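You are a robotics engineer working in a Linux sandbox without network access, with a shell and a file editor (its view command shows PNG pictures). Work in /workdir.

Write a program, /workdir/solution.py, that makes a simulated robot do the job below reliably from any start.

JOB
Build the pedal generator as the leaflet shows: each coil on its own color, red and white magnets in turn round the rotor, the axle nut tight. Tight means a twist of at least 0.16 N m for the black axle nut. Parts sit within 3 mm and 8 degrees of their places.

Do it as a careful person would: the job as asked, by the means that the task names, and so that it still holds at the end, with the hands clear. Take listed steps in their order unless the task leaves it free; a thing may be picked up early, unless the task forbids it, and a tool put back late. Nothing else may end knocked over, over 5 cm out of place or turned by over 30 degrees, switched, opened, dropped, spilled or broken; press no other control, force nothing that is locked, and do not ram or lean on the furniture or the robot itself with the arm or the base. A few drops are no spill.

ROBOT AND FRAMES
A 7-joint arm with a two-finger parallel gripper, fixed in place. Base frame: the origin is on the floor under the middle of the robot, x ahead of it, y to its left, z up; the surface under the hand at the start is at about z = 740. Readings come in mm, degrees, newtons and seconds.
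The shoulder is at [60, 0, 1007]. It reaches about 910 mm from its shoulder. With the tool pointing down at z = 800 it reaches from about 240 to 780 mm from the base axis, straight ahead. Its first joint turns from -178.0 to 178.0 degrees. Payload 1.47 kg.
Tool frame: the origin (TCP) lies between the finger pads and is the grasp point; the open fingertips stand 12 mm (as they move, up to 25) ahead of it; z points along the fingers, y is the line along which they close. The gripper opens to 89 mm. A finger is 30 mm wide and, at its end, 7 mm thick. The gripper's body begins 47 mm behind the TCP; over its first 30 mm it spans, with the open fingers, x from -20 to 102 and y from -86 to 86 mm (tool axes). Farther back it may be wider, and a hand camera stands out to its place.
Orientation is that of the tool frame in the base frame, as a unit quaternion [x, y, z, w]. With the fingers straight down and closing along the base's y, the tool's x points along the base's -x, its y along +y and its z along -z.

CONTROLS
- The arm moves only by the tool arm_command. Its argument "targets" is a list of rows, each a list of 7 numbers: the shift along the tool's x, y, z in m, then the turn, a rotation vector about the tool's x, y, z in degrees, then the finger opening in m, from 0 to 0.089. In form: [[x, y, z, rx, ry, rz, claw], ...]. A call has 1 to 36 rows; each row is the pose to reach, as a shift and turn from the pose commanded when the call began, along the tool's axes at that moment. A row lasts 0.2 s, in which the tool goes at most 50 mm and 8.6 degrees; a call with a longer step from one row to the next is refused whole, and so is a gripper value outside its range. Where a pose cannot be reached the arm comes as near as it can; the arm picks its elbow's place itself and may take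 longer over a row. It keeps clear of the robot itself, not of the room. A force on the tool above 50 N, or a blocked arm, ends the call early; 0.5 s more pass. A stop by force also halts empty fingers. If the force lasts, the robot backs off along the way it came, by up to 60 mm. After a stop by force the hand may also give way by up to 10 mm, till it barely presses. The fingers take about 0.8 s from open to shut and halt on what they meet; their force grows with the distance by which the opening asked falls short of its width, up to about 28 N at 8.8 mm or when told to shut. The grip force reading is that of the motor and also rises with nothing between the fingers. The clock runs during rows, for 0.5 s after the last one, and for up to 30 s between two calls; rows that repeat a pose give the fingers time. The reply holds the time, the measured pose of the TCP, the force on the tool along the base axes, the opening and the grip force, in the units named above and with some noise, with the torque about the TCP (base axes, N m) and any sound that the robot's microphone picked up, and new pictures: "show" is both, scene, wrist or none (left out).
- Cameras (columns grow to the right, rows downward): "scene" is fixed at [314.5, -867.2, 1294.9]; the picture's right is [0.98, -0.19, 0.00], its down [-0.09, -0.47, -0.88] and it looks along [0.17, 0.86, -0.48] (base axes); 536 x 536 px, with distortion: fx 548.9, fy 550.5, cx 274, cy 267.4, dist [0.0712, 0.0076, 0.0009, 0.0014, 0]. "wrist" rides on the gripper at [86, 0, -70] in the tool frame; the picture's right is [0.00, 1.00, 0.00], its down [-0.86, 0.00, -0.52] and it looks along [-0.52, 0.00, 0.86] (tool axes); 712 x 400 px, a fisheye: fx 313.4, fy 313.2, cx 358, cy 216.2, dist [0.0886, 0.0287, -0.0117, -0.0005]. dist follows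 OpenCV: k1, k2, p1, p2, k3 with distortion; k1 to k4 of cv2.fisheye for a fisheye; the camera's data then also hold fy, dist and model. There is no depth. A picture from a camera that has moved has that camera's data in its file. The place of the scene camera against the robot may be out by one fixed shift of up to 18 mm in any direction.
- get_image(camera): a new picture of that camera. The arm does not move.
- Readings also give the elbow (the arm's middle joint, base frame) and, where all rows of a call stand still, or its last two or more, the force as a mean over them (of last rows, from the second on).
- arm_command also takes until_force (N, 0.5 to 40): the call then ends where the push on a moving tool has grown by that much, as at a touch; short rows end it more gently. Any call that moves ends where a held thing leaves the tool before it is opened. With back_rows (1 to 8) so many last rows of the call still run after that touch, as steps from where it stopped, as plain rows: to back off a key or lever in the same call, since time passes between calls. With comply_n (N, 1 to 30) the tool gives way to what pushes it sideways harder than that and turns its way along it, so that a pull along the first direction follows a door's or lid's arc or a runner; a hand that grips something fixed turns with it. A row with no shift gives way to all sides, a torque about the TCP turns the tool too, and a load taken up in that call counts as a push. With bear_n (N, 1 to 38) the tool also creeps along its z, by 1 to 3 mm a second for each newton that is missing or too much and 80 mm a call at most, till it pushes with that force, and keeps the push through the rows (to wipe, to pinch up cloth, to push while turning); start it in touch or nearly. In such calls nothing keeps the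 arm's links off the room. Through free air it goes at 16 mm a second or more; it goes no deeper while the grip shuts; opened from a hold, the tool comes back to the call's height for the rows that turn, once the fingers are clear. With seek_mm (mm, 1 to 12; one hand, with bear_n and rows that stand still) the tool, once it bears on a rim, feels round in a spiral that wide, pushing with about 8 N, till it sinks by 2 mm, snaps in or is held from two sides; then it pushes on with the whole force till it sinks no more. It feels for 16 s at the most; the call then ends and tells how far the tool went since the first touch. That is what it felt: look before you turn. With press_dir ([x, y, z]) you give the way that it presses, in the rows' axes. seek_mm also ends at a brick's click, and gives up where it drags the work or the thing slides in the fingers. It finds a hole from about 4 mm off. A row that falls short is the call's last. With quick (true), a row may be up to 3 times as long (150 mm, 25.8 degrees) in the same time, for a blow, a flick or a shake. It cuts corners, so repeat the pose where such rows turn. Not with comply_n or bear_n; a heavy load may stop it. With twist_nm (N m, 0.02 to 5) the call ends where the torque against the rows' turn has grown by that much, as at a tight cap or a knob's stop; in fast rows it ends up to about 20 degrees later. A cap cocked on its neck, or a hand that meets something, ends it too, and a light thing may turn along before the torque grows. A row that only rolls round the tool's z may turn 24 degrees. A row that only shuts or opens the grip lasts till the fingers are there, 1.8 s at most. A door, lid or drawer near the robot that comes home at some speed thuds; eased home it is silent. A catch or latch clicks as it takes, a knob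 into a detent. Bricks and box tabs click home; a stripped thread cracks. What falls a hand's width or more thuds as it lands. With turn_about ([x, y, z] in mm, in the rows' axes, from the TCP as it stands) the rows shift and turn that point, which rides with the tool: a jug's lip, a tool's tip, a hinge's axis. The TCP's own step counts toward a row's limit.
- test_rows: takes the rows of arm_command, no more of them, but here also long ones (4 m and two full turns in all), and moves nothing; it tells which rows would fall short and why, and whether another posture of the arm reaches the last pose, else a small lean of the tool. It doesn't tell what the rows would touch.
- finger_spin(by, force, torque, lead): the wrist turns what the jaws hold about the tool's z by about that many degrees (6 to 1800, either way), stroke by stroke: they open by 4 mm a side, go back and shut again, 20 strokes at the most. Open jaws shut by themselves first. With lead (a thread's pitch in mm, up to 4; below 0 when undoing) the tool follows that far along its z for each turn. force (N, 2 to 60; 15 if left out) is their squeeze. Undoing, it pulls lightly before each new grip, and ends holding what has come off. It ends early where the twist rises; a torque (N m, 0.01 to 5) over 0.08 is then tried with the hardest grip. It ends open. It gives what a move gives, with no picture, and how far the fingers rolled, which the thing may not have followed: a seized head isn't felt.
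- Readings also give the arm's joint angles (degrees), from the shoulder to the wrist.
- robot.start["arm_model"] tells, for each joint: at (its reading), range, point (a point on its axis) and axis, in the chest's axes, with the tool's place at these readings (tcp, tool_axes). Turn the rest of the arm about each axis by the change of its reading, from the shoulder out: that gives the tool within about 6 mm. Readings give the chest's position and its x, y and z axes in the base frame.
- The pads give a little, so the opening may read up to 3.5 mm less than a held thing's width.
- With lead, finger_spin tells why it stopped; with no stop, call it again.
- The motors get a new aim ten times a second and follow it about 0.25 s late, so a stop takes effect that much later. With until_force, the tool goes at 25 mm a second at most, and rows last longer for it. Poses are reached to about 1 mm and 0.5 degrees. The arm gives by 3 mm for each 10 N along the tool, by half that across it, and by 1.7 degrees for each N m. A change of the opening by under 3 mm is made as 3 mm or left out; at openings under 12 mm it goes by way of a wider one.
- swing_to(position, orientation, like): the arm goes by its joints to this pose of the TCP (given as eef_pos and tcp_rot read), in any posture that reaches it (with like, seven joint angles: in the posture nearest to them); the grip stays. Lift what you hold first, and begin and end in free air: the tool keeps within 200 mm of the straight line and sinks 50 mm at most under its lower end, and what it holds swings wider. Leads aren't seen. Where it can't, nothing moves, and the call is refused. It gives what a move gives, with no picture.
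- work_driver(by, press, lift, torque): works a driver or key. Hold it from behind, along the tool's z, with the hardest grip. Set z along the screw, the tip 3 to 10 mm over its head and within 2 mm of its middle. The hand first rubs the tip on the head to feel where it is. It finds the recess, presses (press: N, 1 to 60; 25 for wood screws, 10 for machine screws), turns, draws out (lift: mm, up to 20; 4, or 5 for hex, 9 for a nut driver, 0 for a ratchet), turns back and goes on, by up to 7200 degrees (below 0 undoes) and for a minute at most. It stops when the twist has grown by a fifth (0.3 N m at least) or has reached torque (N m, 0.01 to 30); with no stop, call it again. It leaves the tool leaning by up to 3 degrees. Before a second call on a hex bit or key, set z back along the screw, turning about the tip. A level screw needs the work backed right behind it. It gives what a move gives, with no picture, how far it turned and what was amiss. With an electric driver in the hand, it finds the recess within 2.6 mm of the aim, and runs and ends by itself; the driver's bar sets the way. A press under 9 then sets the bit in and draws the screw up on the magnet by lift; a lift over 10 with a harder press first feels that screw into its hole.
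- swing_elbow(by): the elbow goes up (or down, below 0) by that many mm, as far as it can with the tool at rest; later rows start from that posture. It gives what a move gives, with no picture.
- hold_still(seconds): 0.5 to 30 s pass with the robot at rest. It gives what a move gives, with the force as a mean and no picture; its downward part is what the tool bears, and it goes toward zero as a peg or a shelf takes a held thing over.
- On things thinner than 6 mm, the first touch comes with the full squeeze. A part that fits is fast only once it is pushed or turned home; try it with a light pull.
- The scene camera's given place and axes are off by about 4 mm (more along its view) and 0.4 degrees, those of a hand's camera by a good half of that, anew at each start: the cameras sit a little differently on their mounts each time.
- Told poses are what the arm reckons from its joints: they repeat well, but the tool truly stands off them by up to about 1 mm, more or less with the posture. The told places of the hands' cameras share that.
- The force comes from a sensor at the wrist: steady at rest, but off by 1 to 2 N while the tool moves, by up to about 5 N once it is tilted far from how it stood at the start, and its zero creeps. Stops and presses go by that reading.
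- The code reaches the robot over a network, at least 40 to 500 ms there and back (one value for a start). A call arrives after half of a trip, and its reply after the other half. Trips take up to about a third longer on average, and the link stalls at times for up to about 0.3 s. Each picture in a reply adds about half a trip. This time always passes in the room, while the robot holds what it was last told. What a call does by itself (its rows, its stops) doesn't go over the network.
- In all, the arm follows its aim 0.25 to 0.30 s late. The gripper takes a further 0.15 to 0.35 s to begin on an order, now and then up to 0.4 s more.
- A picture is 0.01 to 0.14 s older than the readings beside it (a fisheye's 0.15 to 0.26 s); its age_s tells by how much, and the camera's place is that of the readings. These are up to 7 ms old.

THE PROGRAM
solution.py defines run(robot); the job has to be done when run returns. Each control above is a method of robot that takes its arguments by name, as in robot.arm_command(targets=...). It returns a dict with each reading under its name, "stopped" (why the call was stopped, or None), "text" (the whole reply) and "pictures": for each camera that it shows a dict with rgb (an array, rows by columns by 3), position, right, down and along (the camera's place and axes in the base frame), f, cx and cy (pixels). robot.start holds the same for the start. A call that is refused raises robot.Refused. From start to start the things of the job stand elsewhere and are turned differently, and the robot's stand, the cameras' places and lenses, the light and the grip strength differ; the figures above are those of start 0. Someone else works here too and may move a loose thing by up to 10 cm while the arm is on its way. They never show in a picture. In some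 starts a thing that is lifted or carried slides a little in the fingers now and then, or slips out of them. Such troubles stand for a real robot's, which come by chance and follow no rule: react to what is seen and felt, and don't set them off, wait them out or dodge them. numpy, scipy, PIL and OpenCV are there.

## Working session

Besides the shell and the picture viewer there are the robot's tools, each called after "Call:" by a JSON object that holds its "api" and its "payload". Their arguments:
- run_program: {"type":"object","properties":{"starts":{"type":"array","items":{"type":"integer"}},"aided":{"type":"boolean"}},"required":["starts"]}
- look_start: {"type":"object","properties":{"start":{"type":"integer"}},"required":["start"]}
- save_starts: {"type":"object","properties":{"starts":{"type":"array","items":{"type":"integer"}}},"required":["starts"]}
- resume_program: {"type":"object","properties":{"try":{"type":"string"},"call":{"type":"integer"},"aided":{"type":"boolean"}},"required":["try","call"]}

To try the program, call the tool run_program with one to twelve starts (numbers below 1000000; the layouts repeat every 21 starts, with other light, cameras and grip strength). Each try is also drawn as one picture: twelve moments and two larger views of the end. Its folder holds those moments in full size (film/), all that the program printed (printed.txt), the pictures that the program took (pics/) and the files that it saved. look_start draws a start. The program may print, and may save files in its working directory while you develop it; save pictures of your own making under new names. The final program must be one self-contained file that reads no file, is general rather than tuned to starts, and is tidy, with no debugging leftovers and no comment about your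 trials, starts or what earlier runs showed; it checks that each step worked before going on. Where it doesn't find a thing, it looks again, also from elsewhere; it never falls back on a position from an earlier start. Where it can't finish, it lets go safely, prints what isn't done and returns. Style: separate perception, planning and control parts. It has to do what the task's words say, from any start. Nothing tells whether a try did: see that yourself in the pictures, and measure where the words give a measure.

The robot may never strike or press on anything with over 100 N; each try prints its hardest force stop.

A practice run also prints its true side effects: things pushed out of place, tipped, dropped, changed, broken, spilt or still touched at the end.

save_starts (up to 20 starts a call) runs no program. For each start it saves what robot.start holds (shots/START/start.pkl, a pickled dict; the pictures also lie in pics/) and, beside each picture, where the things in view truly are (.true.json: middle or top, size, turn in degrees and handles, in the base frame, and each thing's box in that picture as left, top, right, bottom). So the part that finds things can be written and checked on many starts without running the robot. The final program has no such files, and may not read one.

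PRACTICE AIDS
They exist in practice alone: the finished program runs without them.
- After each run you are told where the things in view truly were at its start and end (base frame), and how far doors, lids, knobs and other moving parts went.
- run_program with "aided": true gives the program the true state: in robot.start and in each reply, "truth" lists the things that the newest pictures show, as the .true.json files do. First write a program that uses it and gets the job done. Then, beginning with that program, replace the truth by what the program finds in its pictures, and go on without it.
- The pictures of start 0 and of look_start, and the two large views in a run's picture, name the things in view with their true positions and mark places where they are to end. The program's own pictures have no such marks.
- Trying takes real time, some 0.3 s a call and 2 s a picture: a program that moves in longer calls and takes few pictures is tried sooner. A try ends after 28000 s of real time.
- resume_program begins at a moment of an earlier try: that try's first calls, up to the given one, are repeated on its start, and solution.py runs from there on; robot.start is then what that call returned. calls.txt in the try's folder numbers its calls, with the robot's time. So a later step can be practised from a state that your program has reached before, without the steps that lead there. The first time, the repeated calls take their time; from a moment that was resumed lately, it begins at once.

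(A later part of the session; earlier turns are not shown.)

```bash
cd /workdir; grep -v "truth-\|  slide\|at pick\|  stator \[\|  dip\|move None\|STOP" runs/028_start31/notes.txt | sed 's/  */ /g' | awk '/== 7/{f=1} f' | awk '/fallen/{n++; if(n>2) next} !/fallen/{n=0} {print}' | cut -c1-200 | grep -v "in hand"
```

```text
30 82 == 7
30 82 rotor
31 85 refit rotor [ 0.06 -0.51 -0.05] tilt 6>6 score 0.72 1.00
34 91 grip 32.0 28.3 [-0.3 0.2 0.7] [-0.04 -0.01 0. ] straight False
37 98 set down True [0.48 0.35 1.66]
40 103 refit rotor [ 0.17 0.6 -1.66] tilt 0>0 score 0.66 1.00
43 109 grip 32.0 28.3 [-0.1 -0.6 -0.2] [ 0.09 -0.01 0.01] straight True
45 115 == drop7
45 115 !! Trying again: dropped.
48 122 seated [-0.23 0.27 0.11 -0.31 0.03 2.87] 0.60 0.93
48 122 seated [ 0.2 0.16 0.2 -0.02 -0.1 2.8 ] 0.61 0.94
48 122 seated [ 0.3 0.85 -0.32 -0.18 0.13 2.78] 0.56 0.94
48 122 search True 1 s [] []
48 122 == 8
48 122 red magnet
49 126 refit red magnet [0.68 1.48 0. ] tilt 0>0 score 0.67 1.00
52 131 grip 14.0 27.5 [-0.2 -0.4 -0.2] [ 0.05 -0.04 0. ] straight True
54 136 == drop8
54 136 !! Trying again: dropped.
57 143 rotor [ 0.29 -0.25 -89.53] 0.56 1.00 36
57 143 seated [ 0. -0.03 1.18 0.02 0.01 0.03] 0.05 0.61
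57 143 seated [ 0.16 -0.11 -3.78 0.1 0.12 0.01] 0.20 1.00
57 143 seated [ 0.01 -0.16 -5.51 0.13 0.02 -0.16] 0.19 0.51
57 143 fallen? [537.14 -25.96 789.28] tilt 17 score 0.42
57 143 fallen? [537.13 -25.95 789.27] tilt 17 score 0.42
66 169 found red magnet [537.14 -25.96 789.28] tilt 17 score 0.42
66 169 search False 15 s [(array([537.1, -26. , 789.3]), 17)] [('north magnet', [538.0, -27.0, 790.0], 18)]
67 180 refit red magnet [ 1.05 -0.96 -0.04] tilt 17>18 score 0.62 0.70
70 185 grip 14.0 28.4 [-0.1 -0.1 0.1] [ 0.02 -0.03 0.01] straight True
71 188 rotor [ 0.13 -0.06 0.59] 0.68 0.57 1
72 190 rotor [-0.38 -0.04 -0.34] 0.50 0.43 1
75 196 down False [-0.33 0.24 -0.9 0.02 0.14 -0.11] [-1.5 -0.4 1. ] [0.05 0.07 0.02]
77 200 rotor [0.48 0.52 0.1 ] 0.64 0.62 1
77 200 seated [ 0.05 -0.17 -0.53 0.14 0.05 -0.29] 0.61 0.74
77 200 == 9
77 200 white magnet
78 202 refit white magnet [-0.29 0.69 -0.1 ] tilt 25>24 score 0.65 1.00
81 208 grip 14.0 27.7 [-0.1 -0.2 0.6] [ 0.04 -0.01 0.01] straight True
83 213 == drop9
83 213 !! Trying again: dropped.
86 220 rotor [-0.54 -0.31 -0.17] 0.59 1.00 36
86 220 seated [ 0.05 0.02 0.34 -0.02 0.04 -0.08] 0.18 0.70
86 220 seated [ 0.01 0.02 -0.03 -0.02 0.01 0.05] 0.29 0.70
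86 220 seated [-0.03 0.07 3.47 -0.04 -0.03 0.34] 0.61 0.47
86 220 fallen? [573.22 -35.7 790.38] tilt 31 score 0.58
86 220 fallen? [579.32 -33.02 802.01] tilt 72 score 0.33
86 220 found white magnet [573.22 -35.7 790.38] tilt 31 score 0.58
86 220 search False 57 s [(array([573.2, -35.7, 790.4]), 31)] [('south magnet', [573.0, -36.0, 790.0], 32)]
87 253 refit white magnet [ 0.03 -0.73 -0.16] tilt 31>30 score 0.64 1.00
90 258 grip 14.0 27.3 [ 0.2 -0.3 -0.1] [0.01 0.03 0. ] straight False
93 265 set down True [0.01 0.36 0.77]
96 271 refit white magnet [-0.45 -1.64 2. ] tilt 0>16 score 0.67 1.00
99 276 grip 14.0 28.2 [ 0.3 -0.5 -0.3] [ 0.04 0.05 -0.02] straight True
100 280 rotor [ 0.06 -0.07 0.5 ] 0.67 0.59 1
101 282 rotor [-0.21 -0.29 -0.05] 0.53 0.43 1
104 288 down True [ 0.1 1.52 7.45 0.25 -0.02 -0.29] [ 0.2 -0.3 0.6] [-0.03 0.04 0. ]
105 290 rotor [-0.09 0.1 2.21] 0.52 0.40 36
108 297 down False [ 0.11 -1.32 1.43 -0.2 -0.24 0.07] [-1.9 -2.8 5.9] [-0.01 0. -0.01]
110 300 rotor [ 0.39 -0. 0.1 ] 0.58 0.61 1
110 300 seated [ 0.01 -0.01 1.96 0.01 0.01 0.42] 0.63 0.79
110 300 == 10
110 300 red magnet
112 304 refit red magnet [ 0.57 0.93 -0. ] tilt 0>0 score 0.68 1.00
115 309 grip 14.0 28.0 [ 0.3 -0.1 0.2] [0.01 0.07 0. ] straight True
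117 313 == drop10
117 313 !! Trying again: dropped.
120 320 rotor [-0.06 0.25 -0.17] 0.50 1.00 36
120 320 seated [-0.03 -0. 0.08 0. -0.03 -0.06] 0.23 1.00
120 320 seated [ 0.04 0.03 -0.55 -0.02 0.03 -0.11] 0.16 0.61
120 320 seated [-0. -0.03 -1.44 0.03 -0. 0.18] 0.25 0.52
120 320 fallen? [540.5 -22.05 794.15] tilt 1 score 0.50
120 320 fallen? [540.49 -22.07 794.17] tilt 1 score 0.50
120 320 found red magnet [540.5 -22.05 794.15] tilt 1 score 0.50
120 320 search False 11 s [(array([540.5, -22. , 794.1]), 1)] [('north magnet', [541.0, -22.0, 794.0], 1)]
121 335 refit red magnet [ 0.73 -0.18 -0.18] tilt 1>0 score 0.66 0.88
124 340 grip 14.0 28.0 [ 0.5 -0.4 -0.1] [0.05 0.06 0.01] straight True
125 342 rotor [ 0.18 -0.2 0.16] 0.54 0.58 1
126 344 rotor [ 0. -0.12 0.29] 0.50 0.35 1
129 350 down False [-0.34 0.31 -0.42 -0.16 -0.02 0.06] [ 0.4 -1.4 2.4] [-0.01 0.08 0.02]
131 353 rotor [0.14 0.56 0.31] 0.48 0.64 1
131 353 seated [ 0.2 0.06 -0.98 -0.06 0.16 -0.15] 0.50 0.70
131 353 == 11
131 353 white magnet
132 356 refit white magnet [0.04 0.66 0. ] tilt 0>0 score 0.66 1.00
135 361 grip 14.0 28.4 [ 0.6 -0.3 -0.2] [0.03 0.07 0.01] straight True
137 366 == drop11
137 366 !! Trying again: dropped.
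140 373 rotor [0.05 0.1 0.31] 0.53 1.00 36
140 373 seated [ 0.01 -0.03 -1.19 0.03 0.02 0.24] 0.13 0.56
140 373 seated [ 0.05 0.02 -3.05 -0.01 0.03 0.43] 0.17 0.53
140 373 seated [-0.12 -0.04 2.84 0.04 -0.09 0.36] 0.26 0.74
140 373 fallen? [493.77 -37.57 793.89] tilt 1 score 0.52
140 373 fallen? [493.79 -37.57 793.88] tilt 1 score 0.52
140 373 found white magnet [493.77 -37.57 793.89] tilt 1 score 0.52
140 373 search False 66 s [(array([493.8, -37.6, 793.9]), 1)] [('south magnet', [494.0, -38.0, 794.0], 1)]
141 406 refit white magnet [-0.46 -0.24 -0.18] tilt 1>0 score 0.63 0.88
144 411 grip 14.0 28.3 [ 0.4 -0.1 -0.5] [0. 0.04 0.02] straight True
145 413 rotor [-0.13 0.12 -0.03] 0.59 0.99 1
146 415 rotor [-0.12 0.49 0.22] 0.46 0.89 1
149 421 down False [-0.21 0.91 -0.85 0.04 0.06 0.17] [-2. 2.2 2.3] [0.1 0.06 0.01]
151 424 rotor [ 0.2 -0.54 -0.58] 0.59 0.92 1
151 424 seated [ 0.04 -0.03 -0.49 0.04 0.07 -0.12] 0.62 0.70
151 424 == 12
151 424 red magnet
152 428 refit red magnet [1.86 0.59 0. ] tilt 0>0 score 0.66 1.00
155 433 grip 14.0 27.8 [ 0.5 -0.5 -0.5] [0.04 0.07 0.03] straight True
157 439 == drop12
157 439 !! Trying again: dropped.
160 446 rotor [ 0.04 -0.08 -0.11] 0.54 1.00 36
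160 446 seated [-0.25 0.07 4.3 -0.05 -0.15 -0.67] 0.24 0.78
160 446 seated [ 0.03 -0.04 -2.26 0.04 0.02 -0.02] 0.27 0.42
160 446 seated [ 0.06 0.01 -1.03 -0.01 0.04 -0.34] 0.13 0.65
160 446 fallen? [497.52 -67.27 794.16] tilt 2 score 0.43
160 446 fallen? [497.43 -67.29 794.09] tilt 3 score 0.43
169 478 found red magnet [497.52 -67.27 794.16] tilt 2 score 0.43
169 478 search False 23 s [(array([497.5, -67.3, 794.2]), 2)] [('north magnet', [498.0, -67.0, 794.0], 0)]
170 494 refit red magnet [ 0.19 -0.52 0.1 ] tilt 2>3 score 0.62 0.86
173 501 grip 14.0 28.0 [-0.3 -0.4 0. ] [ 0.03 -0.05 0.04] straight False
176 508 set down True [ 0.34 -0.38 0.85]
179 513 refit red magnet [ 0.1 -0.13 -0.84] tilt 0>0 score 0.75 1.00
182 518 grip 14.0 28.0 [ 0.6 -0.3 -0.6] [0.04 0.1 0.02] straight True
183 521 rotor [ 0.06 -0.02 -0.04] 0.60 0.98 1
184 524 rotor [ 0.19 0.23 -0.05] 0.44 0.89 1
187 529 down False [-0.46 -0.06 -0.69 0.03 0.13 0.21] [-2.3 -0.7 2.1] [0.1 0.14 0.03]
189 532 rotor [ 0.01 -0.14 0.41] 0.59 0.90 1
189 532 seated [ 0.02 0.02 -0.85 -0.01 -0.02 0.17] 0.64 0.70
189 532 == 13
189 532 white magnet
190 536 refit white magnet [ 0.05 0.95 -0. ] tilt 0>0 score 0.74 1.00
193 542 grip 14.0 27.5 [ 0.3 -0.9 -0.3] [0.12 0.03 0.03] straight True
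195 546 == drop13
195 546 !! Trying again: dropped.
198 553 rotor [-0.35 -0.01 -0.16] 0.52 1.00 36
198 553 seated [-0.13 0.06 -0.22 -0.05 -0.1 -0.14] 0.21 1.00
198 553 seated [ 0.03 -0.02 -1.31 -0. 0.03 0.02] 0.34 0.56
198 553 seated [-0.03 -0.02 1.27 0. -0.01 0.29] 0.22 0.61
198 553 fallen? [ 511.91 -113.16 790.14] tilt 42 score 0.57
198 553 fallen? [ 511.84 -113.06 790.07] tilt 41 score 0.55
198 553 found white magnet [ 511.91 -113.16 790.14] tilt 42 score 0.57
198 553 search False 60 s [(array([ 511.9, -113.2, 790.1]), 42)] [('south magnet', [513.0, -113.0, 790.0], 41)]
199 585 refit white magnet [ 0.45 -0.51 0.02] tilt 42>43 score 0.68 0.65
202 592 grip 14.0 27.5 [ 0.6 -0.7 -0.9] [ 0.06 0.1 -0.02] straight False
205 599 set down True [-0.22 -0.23 -0.23]
208 605 refit white magnet [ 0.9 -0.97 0.21] tilt 0>0 score 0.67 1.00
211 610 grip 14.0 28.3 [ 0.5 -0.7 -0.6] [0.08 0.06 0.01] straight True
212 613 rotor [-0.39 0.1 -0.06] 0.63 0.55 1
213 616 rotor [0.17 0.26 0.05] 0.53 0.37 1
216 622 down False [ 0.7 -0.78 -0.62 0.05 0.03 -0.02] [1.7 0.2 1.1] [0.09 0.06 0.02]
218 625 rotor [-0.23 -0.73 0.7 ] 0.57 0.59 1
218 625 seated [-0.12 0.03 -0.33 0. -0.1 -0.67] 0.73 0.74
218 625 == 16
218 625 cover
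219 629 refit cover [-3.86 -2.46 0. ] tilt 0>0 score 0.59 1.00
222 634 grip 0.0 22.9 [ 0.2 -0.6 -0.5] [0.07 0.02 0.03] straight False
223 636 !! Trying again: the fingers have not closed on the cover as they should.
236 665 found cover [ 684.26 -388.24 753.5 ] tilt 0 score 0.43
236 665 search False 5 s [] []
237 673 refit cover [-0.67 0.79 -0. ] tilt 0>0 score 0.32 1.00
240 678 grip 49.1 27.2 [ 0.7 -0.5 -0.2] [-0.01 0.11 0.05] straight False
243 685 set down True [-0.23 0.21 2.31]
246 690 refit cover [ 0.72 -0.96 -1.08] tilt 0>1 score 0.56 1.00
249 696 grip 49.7 28.0 [ 0.2 -0.5 -0.4] [0.03 0.14 0. ] straight True
251 701 == drop16
251 701 !! Trying again: dropped.
254 708 rotor [ 0.64 0.11 -3.04] 0.19 1.00 36
254 708 seated [ 0.19 -0.01 1.41 0.3 0.07 -0.06] 0.39 0.70
254 708 seated [-0.16 0.32 0.18 0.11 -0.12 -0.04] 0.38 0.69
254 708 seated [-0.2 0.17 -0.04 -0.07 -0.15 -0.08] 0.27 0.69
254 708 search True 2 s [] []
254 708 == 17
254 708 pulley
255 713 refit pulley [0.41 0.05 0. ] tilt 0>0 score 0.67 1.00
258 718 grip 53.6 28.2 [ 0.5 -0.7 -0.7] [0.1 0.07 0.02] straight True
260 723 == drop17
260 723 !! Trying again: dropped.
263 730 rotor [-0.16 0.41 0.08] 0.32 1.00 36
263 730 seated [-0.21 -0.04 1.29 0.08 -0.16 -0.17] 0.38 0.72
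263 730 seated [ 0.02 0.2 3.99 0.08 -0.11 0.49] 0.50 0.96
263 730 seated [ 0.26 -0. 2.3 0.33 0.11 0.33] 0.49 0.96
263 730 fallen? [541.66 -73.13 821.09] tilt 4 score 0.54
263 730 fallen? [541.67 -73.13 821.1 ] tilt 4 score 0.54
263 730 found pulley [541.66 -73.13 821.09] tilt 4 score 0.54
263 730 search False 8 s [(array([541.7, -73.1, 821.1]), 4)] []
264 740 refit pulley [-0.98 -0.44 -0.08] tilt 4>3 score 0.53 0.95
267 746 grip 52.8 27.7 [ 0.4 -0.7 -0.4] [0.09 0.07 0.04] straight True
268 747 rotor [-0.74 -0.42 8.13] 0.30 0.66 36
269 750 rotor [-0.9 -0.74 2.58] 0.29 0.39 36
272 757 down True [ 0.08 0.18 4.42 -0.06 0.01 -0.17] [-0.7 -0.5 0.9] [0.11 0.05 0.03]
273 758 rotor [-0.85 -0.95 2.74] 0.32 0.43 36
276 766 down True [ 0.05 -0.42 -0.2 -0.07 -0.03 0.48] [-0.1 -0.9 0.1] [0.12 0.01 0.02]
278 768 rotor [0.3 0.15 0.75] 0.60 0.57 1
278 768 seated [ 0.3 -0.02 -0.21 0.04 0.26 -0.01] 0.66 0.71
278 768 == 18
278 768 bearing
279 770 refit bearing [ 0.28 -0.44 -0. ] tilt 0>0 score 0.69 1.00
282 776 grip 25.5 27.5 [ 0.5 -0.8 -0.3] [0.11 0.07 0.02] straight True
284 780 == drop18
284 780 !! Trying again: dropped.
287 787 seated [-0.01 -0.01 -0.93 0.01 -0. 0. ] 0.17 0.49
287 787 seated [ 0.02 0.04 -0.94 -0. -0. 0. ] 0.15 0.49
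287 787 seated [ 0.11 0.03 -0.05 -0. 0.02 -0. ] 0.19 0.49
287 787 found bearing [563.37 27.11 744.5 ] tilt 0 score 0.79
287 787 search False 1 s [(array([563.4, 27.1, 744.5]), 0)] []
288 790 refit bearing [ 0.4 -1.12 -0. ] tilt 0>0 score 0.71 1.00
291 796 grip 26.0 27.5 [ 0.4 -0.5 -0.3] [0.09 0.04 0.03] straight True
295 803 down False [-0.37 -0.55 -0.81 0.15 0.16 0. ] [-2.8 -2.1 5.4] [0.08 0.16 0.02]
297 806 seated [ 0.04 -0.02 0. 0.01 -0. 0.01] 0.39 0.48
297 806 == 20
```

```bash
cd /workdir/dev; wc -l *.py; cat mk.sh; ls /workdir; nproc
```

```text
    81 arm.py
    41 b1.py
    29 brief.py
    38 cam.py
   153 cat.py
    67 ctl.py
    10 data.py
    22 e3.py
     9 ed.py
   147 geo.py
    60 hook.py
   339 job.py
     9 lg.py
   307 plan.py
    12 r1.py
    37 r10.py
    40 r11.py
    22 r2.py
     7 r3.py
    11 r4.py
    13 r5.py
    33 r6.py
     5 r7.py
    15 r8.py
    10 r9.py
   498 see.py
    14 show.py
    66 shp.py
    16 t1.py
    22 t10.py
    18 t2.py
     9 t3.py
     5 t4.py
    36 t5.py
     3 t6.py
     9 t7.py
     8 t8.py
    11 t9.py
    12 v1.py
     7 v2.py
   135 vw.py
  2386 total
#!/bin/bash
cd /workdir/dev; for f in geo shp cat vw see arm plan ctl job hook $1; do cat $f.py; echo; echo; done > ../solution.py; python3 -c "exec(open('/workdir/solution.py').read())"
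dev
dev_bak1
dev_bak2
pics
runs
shots
solution.py
start0
2
```

```bash
cd /workdir/dev; cat geo.py shp.py cat.py vw.py
```

```text
from contextlib import suppress
from dataclasses import dataclass, replace
from functools import cache, cached_property
from itertools import product

import cv2
import numpy as np
from scipy.linalg import block_diag
from scipy.optimize import least_squares
from scipy.spatial import ConvexHull
from scipy.spatial.transform import Rotation

UP = np.array([0.0, 0.0, 1.0])


def frame(origin=(0, 0, 0), axes=None):
    """A rigid pose as a 4 x 4 matrix."""
    pose = np.eye(4)
    pose[:3, 3] = origin
    if axes is not None:
        pose[:3, :3] = axes
    return pose


def turn(axis, degrees):
    """A pure rotation about 'x', 'y', 'z' or a unit vector."""
    axis = np.eye(3)["xyz".index(axis)] if isinstance(axis, str) else np.asarray(axis)
    return frame(axes=cv2.Rodrigues(axis * np.radians(degrees))[0])


def shift(x=0.0, y=0.0, z=0.0):
    return frame((x, y, z))


def invert(pose):
    return frame(-pose[:3, :3].T @ pose[:3, 3], pose[:3, :3].T)


def carry(pose, points):
    return np.asarray(points) @ pose[:3, :3].T + pose[:3, 3]


def unit(v):
    return v / (np.linalg.norm(v, axis=-1, keepdims=True) + 1e-12)


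def nudge(pose, step):
    """The pose shifted by step[:3] and turned about its own origin by step[3:] (radians)."""
    return frame(pose[:3, 3] + step[:3], cv2.Rodrigues(np.asarray(step[3:], float))[0] @ pose[:3, :3])


def difference(pose, other):
    """The step that nudges `other` onto `pose`."""
    return np.r_[pose[:3, 3] - other[:3, 3], Rotation.from_matrix(pose[:3, :3] @ other[:3, :3].T).as_rotvec()]


def angle_between(a, b):
    return np.degrees(np.arccos(np.clip(unit(a) @ unit(b), -1, 1)))


def azimuth(v):
    return np.degrees(np.arctan2(v[1], v[0]))


def wrap(degrees, period=360):
    return (degrees + period / 2) % period - period / 2


def spun_towards(pose, other, symmetry=0):
    """The pose, turned about its z as near to the other as steps of 1/symmetry of a turn allow (0: any turn)."""
    twist = azimuth((invert(pose) @ other)[:, 0])
    return pose @ turn("z", twist - wrap(twist, 360 / symmetry) if symmetry else twist)


class Solid:
    """A box, or a cylinder along its z, given by its pose and half sizes."""

    def __init__(self, pose, half, round_=False):
        self.pose, self.half, self.round = pose, np.asarray(half, float), round_

    def moved(self, pose):
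        return Solid(pose @ self.pose, self.half, self.round)

    def local(self, points):
        return (points - self.pose[:3, 3]) @ self.pose[:3, :3]

    def corners(self):
        return carry(self.pose, (np.array(list(np.ndindex(2, 2, 2))) * 2 - 1) * self.half)

    def surface(self, spacing):
        """Points spread over its faces."""
        counts = np.int32(np.ceil(2 * self.half / spacing)) + 1
        grid = np.stack(np.meshgrid(*[np.linspace(-1, 1, count) for count in counts]), -1).reshape(-1, 3)
        grid = grid[np.abs(grid).max(1) > 0.999]
        if self.round:
            grid[:, :2] = unit(grid[:, :2]) * np.abs(grid[:, :2]).max(1, keepdims=True)
        return carry(self.pose, grid * self.half)

    def distance(self, points):
        q = np.abs(self.local(points))
        if self.round:
            q = np.stack([np.hypot(q[..., 0], q[..., 1]), q[..., 2]], -1) - self.half[1:]
        else:
            q = q - self.half
        return np.linalg.norm(np.maximum(q, 0), axis=-1) + np.minimum(q.max(-1), 0)

    def distance_in_plan(self, points):
        """The distance from an upright solid, whatever the points' height."""
        return Solid(self.pose, (*self.half[:2], 2000), self.round).distance(points)

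    def hides(self, points, eye, margin):
        """Which of the points this solid, grown by the margin, hides from the eye."""
        start = self.local(points)
        way = self.local(eye) - start + 1e-9
        half = np.maximum(self.half + margin, 0.01)
        a, b = (-half - start) / way, (half - start) / way
        enter, leave = np.minimum(a, b).max(-1), np.maximum(a, b).min(-1)
        if self.round:
            square = (way[..., :2] ** 2).sum(-1)
            middle = -(start[..., :2] * way[..., :2]).sum(-1) / square
            root = np.sqrt(np.maximum(middle ** 2 - ((start[..., :2] ** 2).sum(-1) - half[0] ** 2) / square, 0))
            enter, leave = np.maximum(enter, middle - root), np.minimum(leave, middle + root)
        return np.maximum(enter, 0) < np.minimum(leave, 1)


def box(low, high):
    low, high = np.array(low, float), np.array(high, float)
    return Solid(frame((low + high) / 2), np.abs(high - low) / 2)


def cylinder(radius, z0, z1, x=0.0, y=0.0):
    return Solid(shift(x, y, (z0 + z1) / 2), (radius, radius, abs(z1 - z0) / 2), True)


def regular_polygon(corners, radius, phase=0.0):
    angles = np.radians(phase) + np.arange(corners) * 2 * np.pi / corners
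    return radius * np.stack([np.cos(angles), np.sin(angles)], 1)


def hexagon(across_flats):
    """A hexagon with corners on the x axis and flats facing along y."""
    return regular_polygon(6, across_flats / np.sqrt(3))


def rectangle(length, width, x=0.0, bearing=0.0):
    corners = np.array([[1, 1], [-1, 1], [-1, -1], [1, -1]]) * (length / 2, width / 2) + (x, 0)
    return corners @ turn("z", bearing)[:2, :2].T
class Shape:
    """A thing's solids, and its edges as samples: point, tangent and the normals of the two faces that meet there."""

    def __init__(self, spacing=2.5):
        self.spacing, self.solids = spacing, []
        self.edges, self.smooth = np.zeros((0, 4, 3)), np.zeros(0, bool)

    def add_edges(self, *columns, smooth=False):
        edges = np.stack(np.broadcast_arrays(*columns), 1)
        self.edges, self.smooth = np.vstack([self.edges, edges]), np.r_[self.smooth, [smooth] * len(edges)]

    def circle(self, radius, z, face=UP, rim=False, at=(0, 0)):
        """A circle on a flat face, or (rim) between that face and a barrel."""
        count = int(np.clip(2 * np.pi * radius / self.spacing, 16, 72))
        out = np.c_[regular_polygon(count, 1), np.zeros(count)]
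        self.add_edges(out * radius + (*at, z), np.cross(UP, out), face, out if rim else face)

    def line(self, start, end, face, other, smooth=False):
        count = max(3, int(np.linalg.norm(end - start) / self.spacing))
        along = np.linspace(0, 1, count + 2)[1:-1, None]
        self.add_edges(start + along * (end - start), unit(end - start), face, other, smooth=smooth)

    def outline(self, corners, z, face=UP, rim=False):
        corners = np.c_[corners, np.full(len(corners), z)]
        for start, end in zip(corners, np.roll(corners, -1, 0)):
            self.line(start, end, face, unit(np.cross(end - start, UP)) if rim else face)

    def walls(self, corners, z0, z1, smooth=False):
        flat = np.c_[corners, np.zeros(len(corners))]
        sides = unit(np.cross(np.roll(flat, -1, 0) - flat, UP))
        for corner, side, other in zip(flat, sides, np.roll(sides, 1, 0)):
            self.line(corner + z0 * UP, corner + z1 * UP, side, other, smooth)

    def band(self, radius, z):
        """A line round a barrel; its short normals make it count only where it is seen squarely."""
        out = np.c_[regular_polygon(18, 1), np.zeros(18)]
        self.add_edges(out * radius + (0, 0, z), np.cross(UP, out), 0.3 * out, 0.3 * out)

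    def barrel(self, radius, z0, z1, foot=True, waist=0.0):
        self.solids.append(cylinder(radius, z0, z1))
        self.circle(radius, z1, UP, True)
        if foot:
            self.circle(radius, z0, -UP, True)
        if z1 - z0 > 5:
            self.walls(regular_polygon(40, radius - waist), z0, z1, smooth=True)

    def include(self, other, pose):
        """Adds another shape at this pose."""
        edges = other.edges @ pose[:3, :3].T
        edges[:, 0] += pose[:3, 3]
        self.edges, self.smooth = np.vstack([self.edges, edges]), np.r_[self.smooth, other.smooth]
        self.solids += [solid.moved(pose) for solid in other.solids]

    def facing(self, eyes):
        """Which edge samples are turned to each eye (in the shape's frame); smooth walls count where they graze."""
        sight = unit(eyes[..., None, :] - self.edges[:, 0])
        one, other = (sight * self.edges[:, 2]).sum(-1), (sight * self.edges[:, 3]).sum(-1)
        grazed = (one * other < 0) & (np.abs(sight[..., 2]) < 0.95)
        return np.where(self.smooth, grazed, np.maximum(one, other) > 0.17)

    def visible(self, eye):
        points, tangents = self.edges[self.facing(eye), :2].transpose(1, 0, 2)
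        if len(self.solids) > 1:
            seen = ~np.any([solid.hides(points, eye, -0.5) for solid in self.solids], 0)
            points, tangents = points[seen], tangents[seen]
        return points, tangents
TABLE, BOARD, PLATE = 740.0, 748.0, 753.5
POSTS = regular_polygon(6, 46.0)
POST_HEIGHT, AXLE_TOP = 18.8, 107.6
ROTOR_DISC, HUB_TOP, POCKET_RADIUS, POCKET_FLOOR, POCKET_DEPTH = 11.2, 51.4, 46.0, 3.0, 6.5


@dataclass(eq=False)
class Kind:
    """A kind of thing. Its frame is at the middle of its underside."""
    name: str
    colour: str
    count: int
    radius: float
    height: float
    shape: Shape
    width: float            # between the fingers
    bite: float             # how far below its top the fingertips go
    symmetry: int = 0       # how many turns about its axis look alike; 0 for a round thing
    reversible: bool = False
    tilts: tuple = tuple(range(0, 91, 15))     # the tilts at which it is looked for
    skirt: float = 0.0      # the height of a wide foot below where it is gripped

    @property
    def small(self):
        return self.radius < 20

    def inwards(self, points):
        """Edge points drawn in a little, to where the thing's own colour shows."""
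        middle = np.array([0, 0, self.height / 2 if self.small else points[:, 2].min()])
        return middle + (points - middle) * (0.75 if self.small else 0.88)


def ring_kind(name, colour, count, radius, height, hole, bite, waist=0.0, bands=()):
    shape = Shape()
    shape.barrel(radius, 0, height, waist=waist)
    for z in bands:
        shape.band(radius - waist, z)
    shape.circle(hole, height, UP)
    shape.circle(hole, 0, -UP)
    tilts = tuple(range(0, 91 if height > radius else 46, 15))
    return Kind(name, colour, count, radius, height, shape, 2 * radius, bite, 0, True, tilts)


def magnet_kind(colour):
    shape, corners = Shape(), rectangle(21.6, 13.6)
    shape.outline(corners, 17, UP, True)
    shape.outline(corners, 0, -UP, True)
    shape.walls(corners, 0, 17)
    shape.solids = [box((-11, -7, 0), (11, 7, 17))]
    return Kind(colour + " magnet", colour, 4, 11, 17, shape, 14, 7.3, 2)


def nut_kind():
    shape = Shape()
    shape.barrel(14.6, 4.4, 14.9)
    shape.circle(4.1, 14.9)
    shape.solids.append(cylinder(8, 0, 4.4))
    shape.circle(8, 0, -UP)
    return Kind("nut", "black", 1, 14.6, 14.9, shape, 29.3, 10, tilts=(0, 15, 30, 45))


def stator_kind():
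    shape, top = Shape(4), PLATE - TABLE
    shape.outline(rectangle(145.4, 145.4), top)
    shape.solids = [box((-75, -75, 0), (75, 75, top)), cylinder(6, 0, AXLE_TOP)]
    for post in POSTS:
        shape.circle(19.6, top, at=post)
        shape.solids.append(cylinder(5, 0, top + POST_HEIGHT, *post))
    return Kind("stator", "plate", 1, 75, top, shape, 0, 0, 2, tilts=(0,))


def hub_shape():
    shape = Shape()
    shape.outline(hexagon(32.3), HUB_TOP, UP, True)
    shape.walls(hexagon(32.3), ROTOR_DISC, HUB_TOP)
    shape.circle(6, HUB_TOP)
    shape.solids.append(cylinder(17, 0, HUB_TOP))
    return shape


def rotor_kind():
    shape = Shape()
    shape.barrel(61.75, 0, ROTOR_DISC)
    shape.include(HUB, np.eye(4))
    for bearing in range(0, 360, 45):
        shape.outline(rectangle(22.7, 14.7, POCKET_RADIUS, bearing), ROTOR_DISC)
    return Kind("rotor", "steel", 1, 62, HUB_TOP, shape, 32.3, 30, 2, tilts=(0, 7), skirt=ROTOR_DISC)


def cover_kind():
    shape = Shape()
    shape.barrel(58.3, 0, 2, foot=False)
    shape.barrel(24.4, 2, 15, foot=False)
    shape.outline(hexagon(32.8), 15)
    return Kind("cover", "steel", 1, 58.3, 15, shape, 48.8, 11, 6, tilts=(0, 7), skirt=2)


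def pulley_kind():
    shape = Shape()
    shape.barrel(26.8, 0, 16)
    shape.outline(hexagon(32.6), 16, UP)
    shape.outline(hexagon(32.6), 0, -UP)
    return Kind("pulley", "teal", 1, 27, 16, shape, 53.6, 12, 6, True, (0, 10, 20))


HUB = hub_shape()
STATOR, ROTOR, COVER, PULLEY = stator_kind(), rotor_kind(), cover_kind(), pulley_kind()
COILS = {colour: ring_kind(colour + " coil", colour, 2, 15, 20, 5.5, 14, 0.7, (6.2, 13.8)) for colour in ("blue", "green", "yellow")}
RED_MAGNET, WHITE_MAGNET = magnet_kind("red"), magnet_kind("white")
SLEEVE = ring_kind("sleeve", "brass", 1, 11, 21.7, 6.2, 10)
BEARING = ring_kind("bearing", "steel", 1, 12.6, 9, 6.3, 7)
NUT = nut_kind()
MAGNETS = RED_MAGNET, WHITE_MAGNET
LOOSE_KINDS = ROTOR, COVER, PULLEY, *COILS.values(), RED_MAGNET, NUT, SLEEVE, WHITE_MAGNET, BEARING


def lowest(kind, pose):
    return pose[2, 3] if kind is STATOR else carry(pose, kind.shape.edges[:, 0])[:, 2].min()


@dataclass(eq=False)
class Part:
    kind: Kind
    pose: np.ndarray
    since: int = 0          # the first view that shows it where it is now
    base: "Part" = None     # the stator or the rotor, once it is fitted to it

    @property
    def centre(self):
        return carry(self.pose, (0, 0, self.kind.height / 2))

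    @property
    def bottom(self):
        return lowest(self.kind, self.pose)

    @property
    def astray(self):
        """Whether it lies on the generator rather than on the table or a board."""
        return self.base is None and self.bottom > BOARD + 2

    @property
    def tilt(self):
        return angle_between(self.pose[:3, 2], UP)

    @property
    def flat(self):
        """Whether it rests level, on a face or on its side."""
        rise = np.abs(self.pose[2, :3])
        return rise.max() > 0.9995 or (not self.kind.symmetry and rise[2] < 0.02)

    @property
    def solids(self):
        return [solid.moved(self.pose) for solid in self.kind.shape.solids]
CAMERA_SEAT = np.array([85.7, 0.0, -70.3])
TABLE_COLOUR = np.array([0.56, 0.61, 0.59])
# Middle and spread of the hue, range of the saturation, and least brightness.
HUES = {"red": (0, 12, 0.5, 2, 0.15), "blue": (222, 16, 0.45, 2, 0.2), "green": (128, 22, 0.4, 2, 0.2),
        "yellow": (50, 9, 0.62, 2, 0.35), "teal": (182, 14, 0.45, 2, 0.15), "brass": (40, 18, 0.58, 2, 0.15),
        "wood": (36, 10, 0.25, 0.58, 0.35)}


def fingertip(opening):
    """How far the fingertips stand ahead of the TCP; the fingers swing on links of 55 mm."""
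    return np.sqrt(55.0 ** 2 - (opening / 2 - 9.0) ** 2) - 30.0


def finger_solids(opening):
    tip, inner, solids = fingertip(opening), opening / 2, []
    for side in (-1, 1):
        solids += [box((-15.5, side * inner, tip - 16), (15.5, side * (inner + 7), tip)),
                   box((-15.5, side * inner, tip - 62), (15.5, side * (inner + 13), tip - 15)),
                   box((-16, side * inner, tip - 85), (16, side * (inner + 22), tip - 40)),
                   box((-8, side * inner, tip - 100), (8, side * (inner + 42), tip - 52))]
    return solids


class View:
    """One picture of the wrist camera, with the lens model and the hand that stands in its way."""

    def __init__(self, picture, tool, opening):
        self.rgb = np.asarray(picture["rgb"])
        self.image = cv2.GaussianBlur(self.rgb.astype(np.float32), (0, 0), 0.7)
        self.focal = np.array([picture["f"], picture["fy"]])
        self.centre = np.array([picture["cx"], picture["cy"]])
        self.lens = np.asarray(picture["dist"], float)
        axes = Rotation.from_matrix(np.array([picture[k] for k in ("right", "down", "along")]).T).as_matrix()
        self.told = frame(carry(tool, CAMERA_SEAT), axes)
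        self.told_tool, self.opening = tool, opening
        self.remount(np.eye(4))

    @cached_property
    def colours(self):
        """A mask for each colour of the job, with the table top as the white balance."""
        red, green, blue = self.image.transpose(2, 0, 1)
        table = (np.ptp(self.image, axis=2) < 0.25 * green) & (green > 70) & (green > 0.5125 * (red + blue))
        balance = np.median(self.image[table], 0) if table.mean() > 0.02 else TABLE_COLOUR * 255
        even = np.float32(self.image * (TABLE_COLOUR / balance))
        hue, saturation, value = cv2.cvtColor(even, cv2.COLOR_RGB2HSV).transpose(2, 0, 1)
        masks = {name: (np.abs(wrap(hue - middle)) < spread) & (saturation > low) & (saturation < high) & (value > dim)
                 for name, (middle, spread, low, high, dim) in HUES.items()}
        pale = even.min(2)
        greenish = even[..., 1] > 0.515 * (even[..., 0] + even[..., 2])
        masks["table"] = greenish & (saturation < 0.2) & (value > 0.3) & (value < 0.75)
        masks["steel"] = ~greenish & (saturation < 0.25) & (value > 0.25)
        masks["white"] = (saturation < 0.2) & (pale > 0.4) & (masks["steel"] | (pale > 0.68))
        masks["paper"] = (saturation < 0.15) & (pale > 0.68)
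        masks["black"] = (value < 0.34) & (np.ptp(even, axis=2) < 0.07)
        masks["plate"] = masks["black"] | masks["blue"] | masks["green"] | masks["yellow"]
        masks["generator"] = masks["plate"] | masks["steel"] | masks["teal"]
        return {name: mask.astype(np.uint8) for name, mask in masks.items()}

    @cached_property
    def edge_maps(self):
        """How well an edge is shown at or near each pixel, for each of eight directions of its normal."""
        across, down = (cv2.Sobel(self.image, -1, *order, scale=0.125) for order in ((1, 0), (0, 1)))
        xx, yy, xy = (across * across).sum(2), (down * down).sum(2), (across * down).sum(2)
        slope, direction = np.sqrt(xx + yy), np.arctan2(2 * xy, xx - yy)
        strength = slope * slope / (slope * slope + 60)
        maps = [strength * np.maximum(np.cos(direction - np.float32(k * np.pi / 4)), 0) for k in range(8)]
        return np.uint8(255 * np.array([cv2.GaussianBlur(one, (0, 0), 0.8) for one in maps]))

    def remount(self, correction):
        """Applies a correction of the camera's seat on the hand."""
        self.pose = self.told @ correction
        self.eye = self.pose[:3, 3]
        self.fingers = [solid.moved(self.told_tool) for solid in finger_solids(self.opening)]
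        self.finger_row = self.project(np.vstack([solid.corners() for solid in self.fingers]))[:, 1].min() - 8

    def bend(self, angle):
        a2, k = angle * angle, self.lens
        return angle * (1 + a2 * (k[0] + a2 * (k[1] + a2 * (k[2] + a2 * k[3]))))

    def project(self, points):
        q = (points - self.eye) @ self.pose[:3, :3]
        off = np.hypot(q[..., 0], q[..., 1]) + 1e-9
        angle = np.minimum(np.arctan2(off, q[..., 2]), 1.4)
        return q[..., :2] * (self.bend(angle) / off)[..., None] * self.focal + self.centre

    def rays(self, pixels):
        q = (np.asarray(pixels, float) - self.centre) / self.focal
        bent = np.linalg.norm(q, axis=-1, keepdims=True) + 1e-9
        table = np.linspace(0, 1.4, 400)
        angle = np.interp(bent, self.bend(table), table)
        return np.concatenate([q / bent * np.sin(angle), np.cos(angle)], -1) @ self.pose[:3, :3].T

    def on_level(self, pixels, z):
        rays = self.rays(pixels)
        return self.eye + rays * (z - self.eye[2]) / np.minimum(rays[..., 2:], -1e-3)

    def shows(self, points, blockers=()):
        pixels = self.project(points)
        seen = np.all((pixels > 3) & (pixels < np.array(self.rgb.shape[1::-1]) - 4), -1)
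        seen &= np.linalg.norm((pixels - self.centre) / self.focal, axis=-1) < 1.15
        aside = np.abs((points - self.told_tool[:3, 3]) @ self.told_tool[:3, 1])
        doubtful = seen & (pixels[..., 1] > self.finger_row) & (aside > self.opening / 2 + 2)
        if doubtful.any():
            seen[doubtful] = ~np.any([solid.hides(points[doubtful], self.eye, 1.2) for solid in self.fingers], 0)
        for solid in blockers:
            seen &= ~solid.hides(points, self.eye, 0.8)
        return seen

    def sample(self, image, pixels):
        flat = pixels.reshape(len(pixels), -1, 2).astype(np.float32)
        values = cv2.remap(image, flat, None, cv2.INTER_LINEAR, borderMode=cv2.BORDER_REPLICATE)
        return values.reshape(pixels.shape[:-1] + image.shape[2:])

    def outline(self, shape, pose, blockers=()):
        """The shape's visible edge samples: their points (shape's frame), pixels and normals in the picture."""
        points, tangents = shape.visible(carry(invert(pose), self.eye))
        seen = self.shows(carry(pose, points), blockers)
        points, tangents = points[seen], tangents[seen]
        pixels = self.project(carry(pose, points))
        along = unit(self.project(carry(pose, points + 0.2 * tangents)) - pixels)
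        return points, pixels, along[:, ::-1] * (1, -1)

    def find_edges(self, pixels, normals, reach):
        """For each sample, the offset along its normal to the likeliest edge within reach, and its strength."""
        steps = np.arange(-np.ceil(2 * reach) - 2, np.ceil(2 * reach) + 3) / 2
        grid = pixels[:, None, None] + normals[:, None, None] * steps[:, None, None] \
            + (normals[:, ::-1] * (1, -1))[:, None, None] * np.array([-1.2, 0, 1.2])[:, None]
        profile = self.sample(self.image, grid).mean(2)
        slope = np.linalg.norm(profile[:, 2:] - profile[:, :-2], axis=-1)
        before, here, after = slope[:, :-2], slope[:, 1:-1], slope[:, 2:]
        strength = here / (here + 10) * ((here >= before) & (here > after))
        best = np.argmax(strength * np.exp(-(steps[2:-2] / reach) ** 2), 1)
        pick = np.arange(len(best)), best
        fine = (after - before)[pick] / np.maximum(4 * (2 * here - before - after)[pick], 1e-3)
        return steps[2:-2][best] + np.clip(fine, -0.25, 0.25), strength[pick]
```

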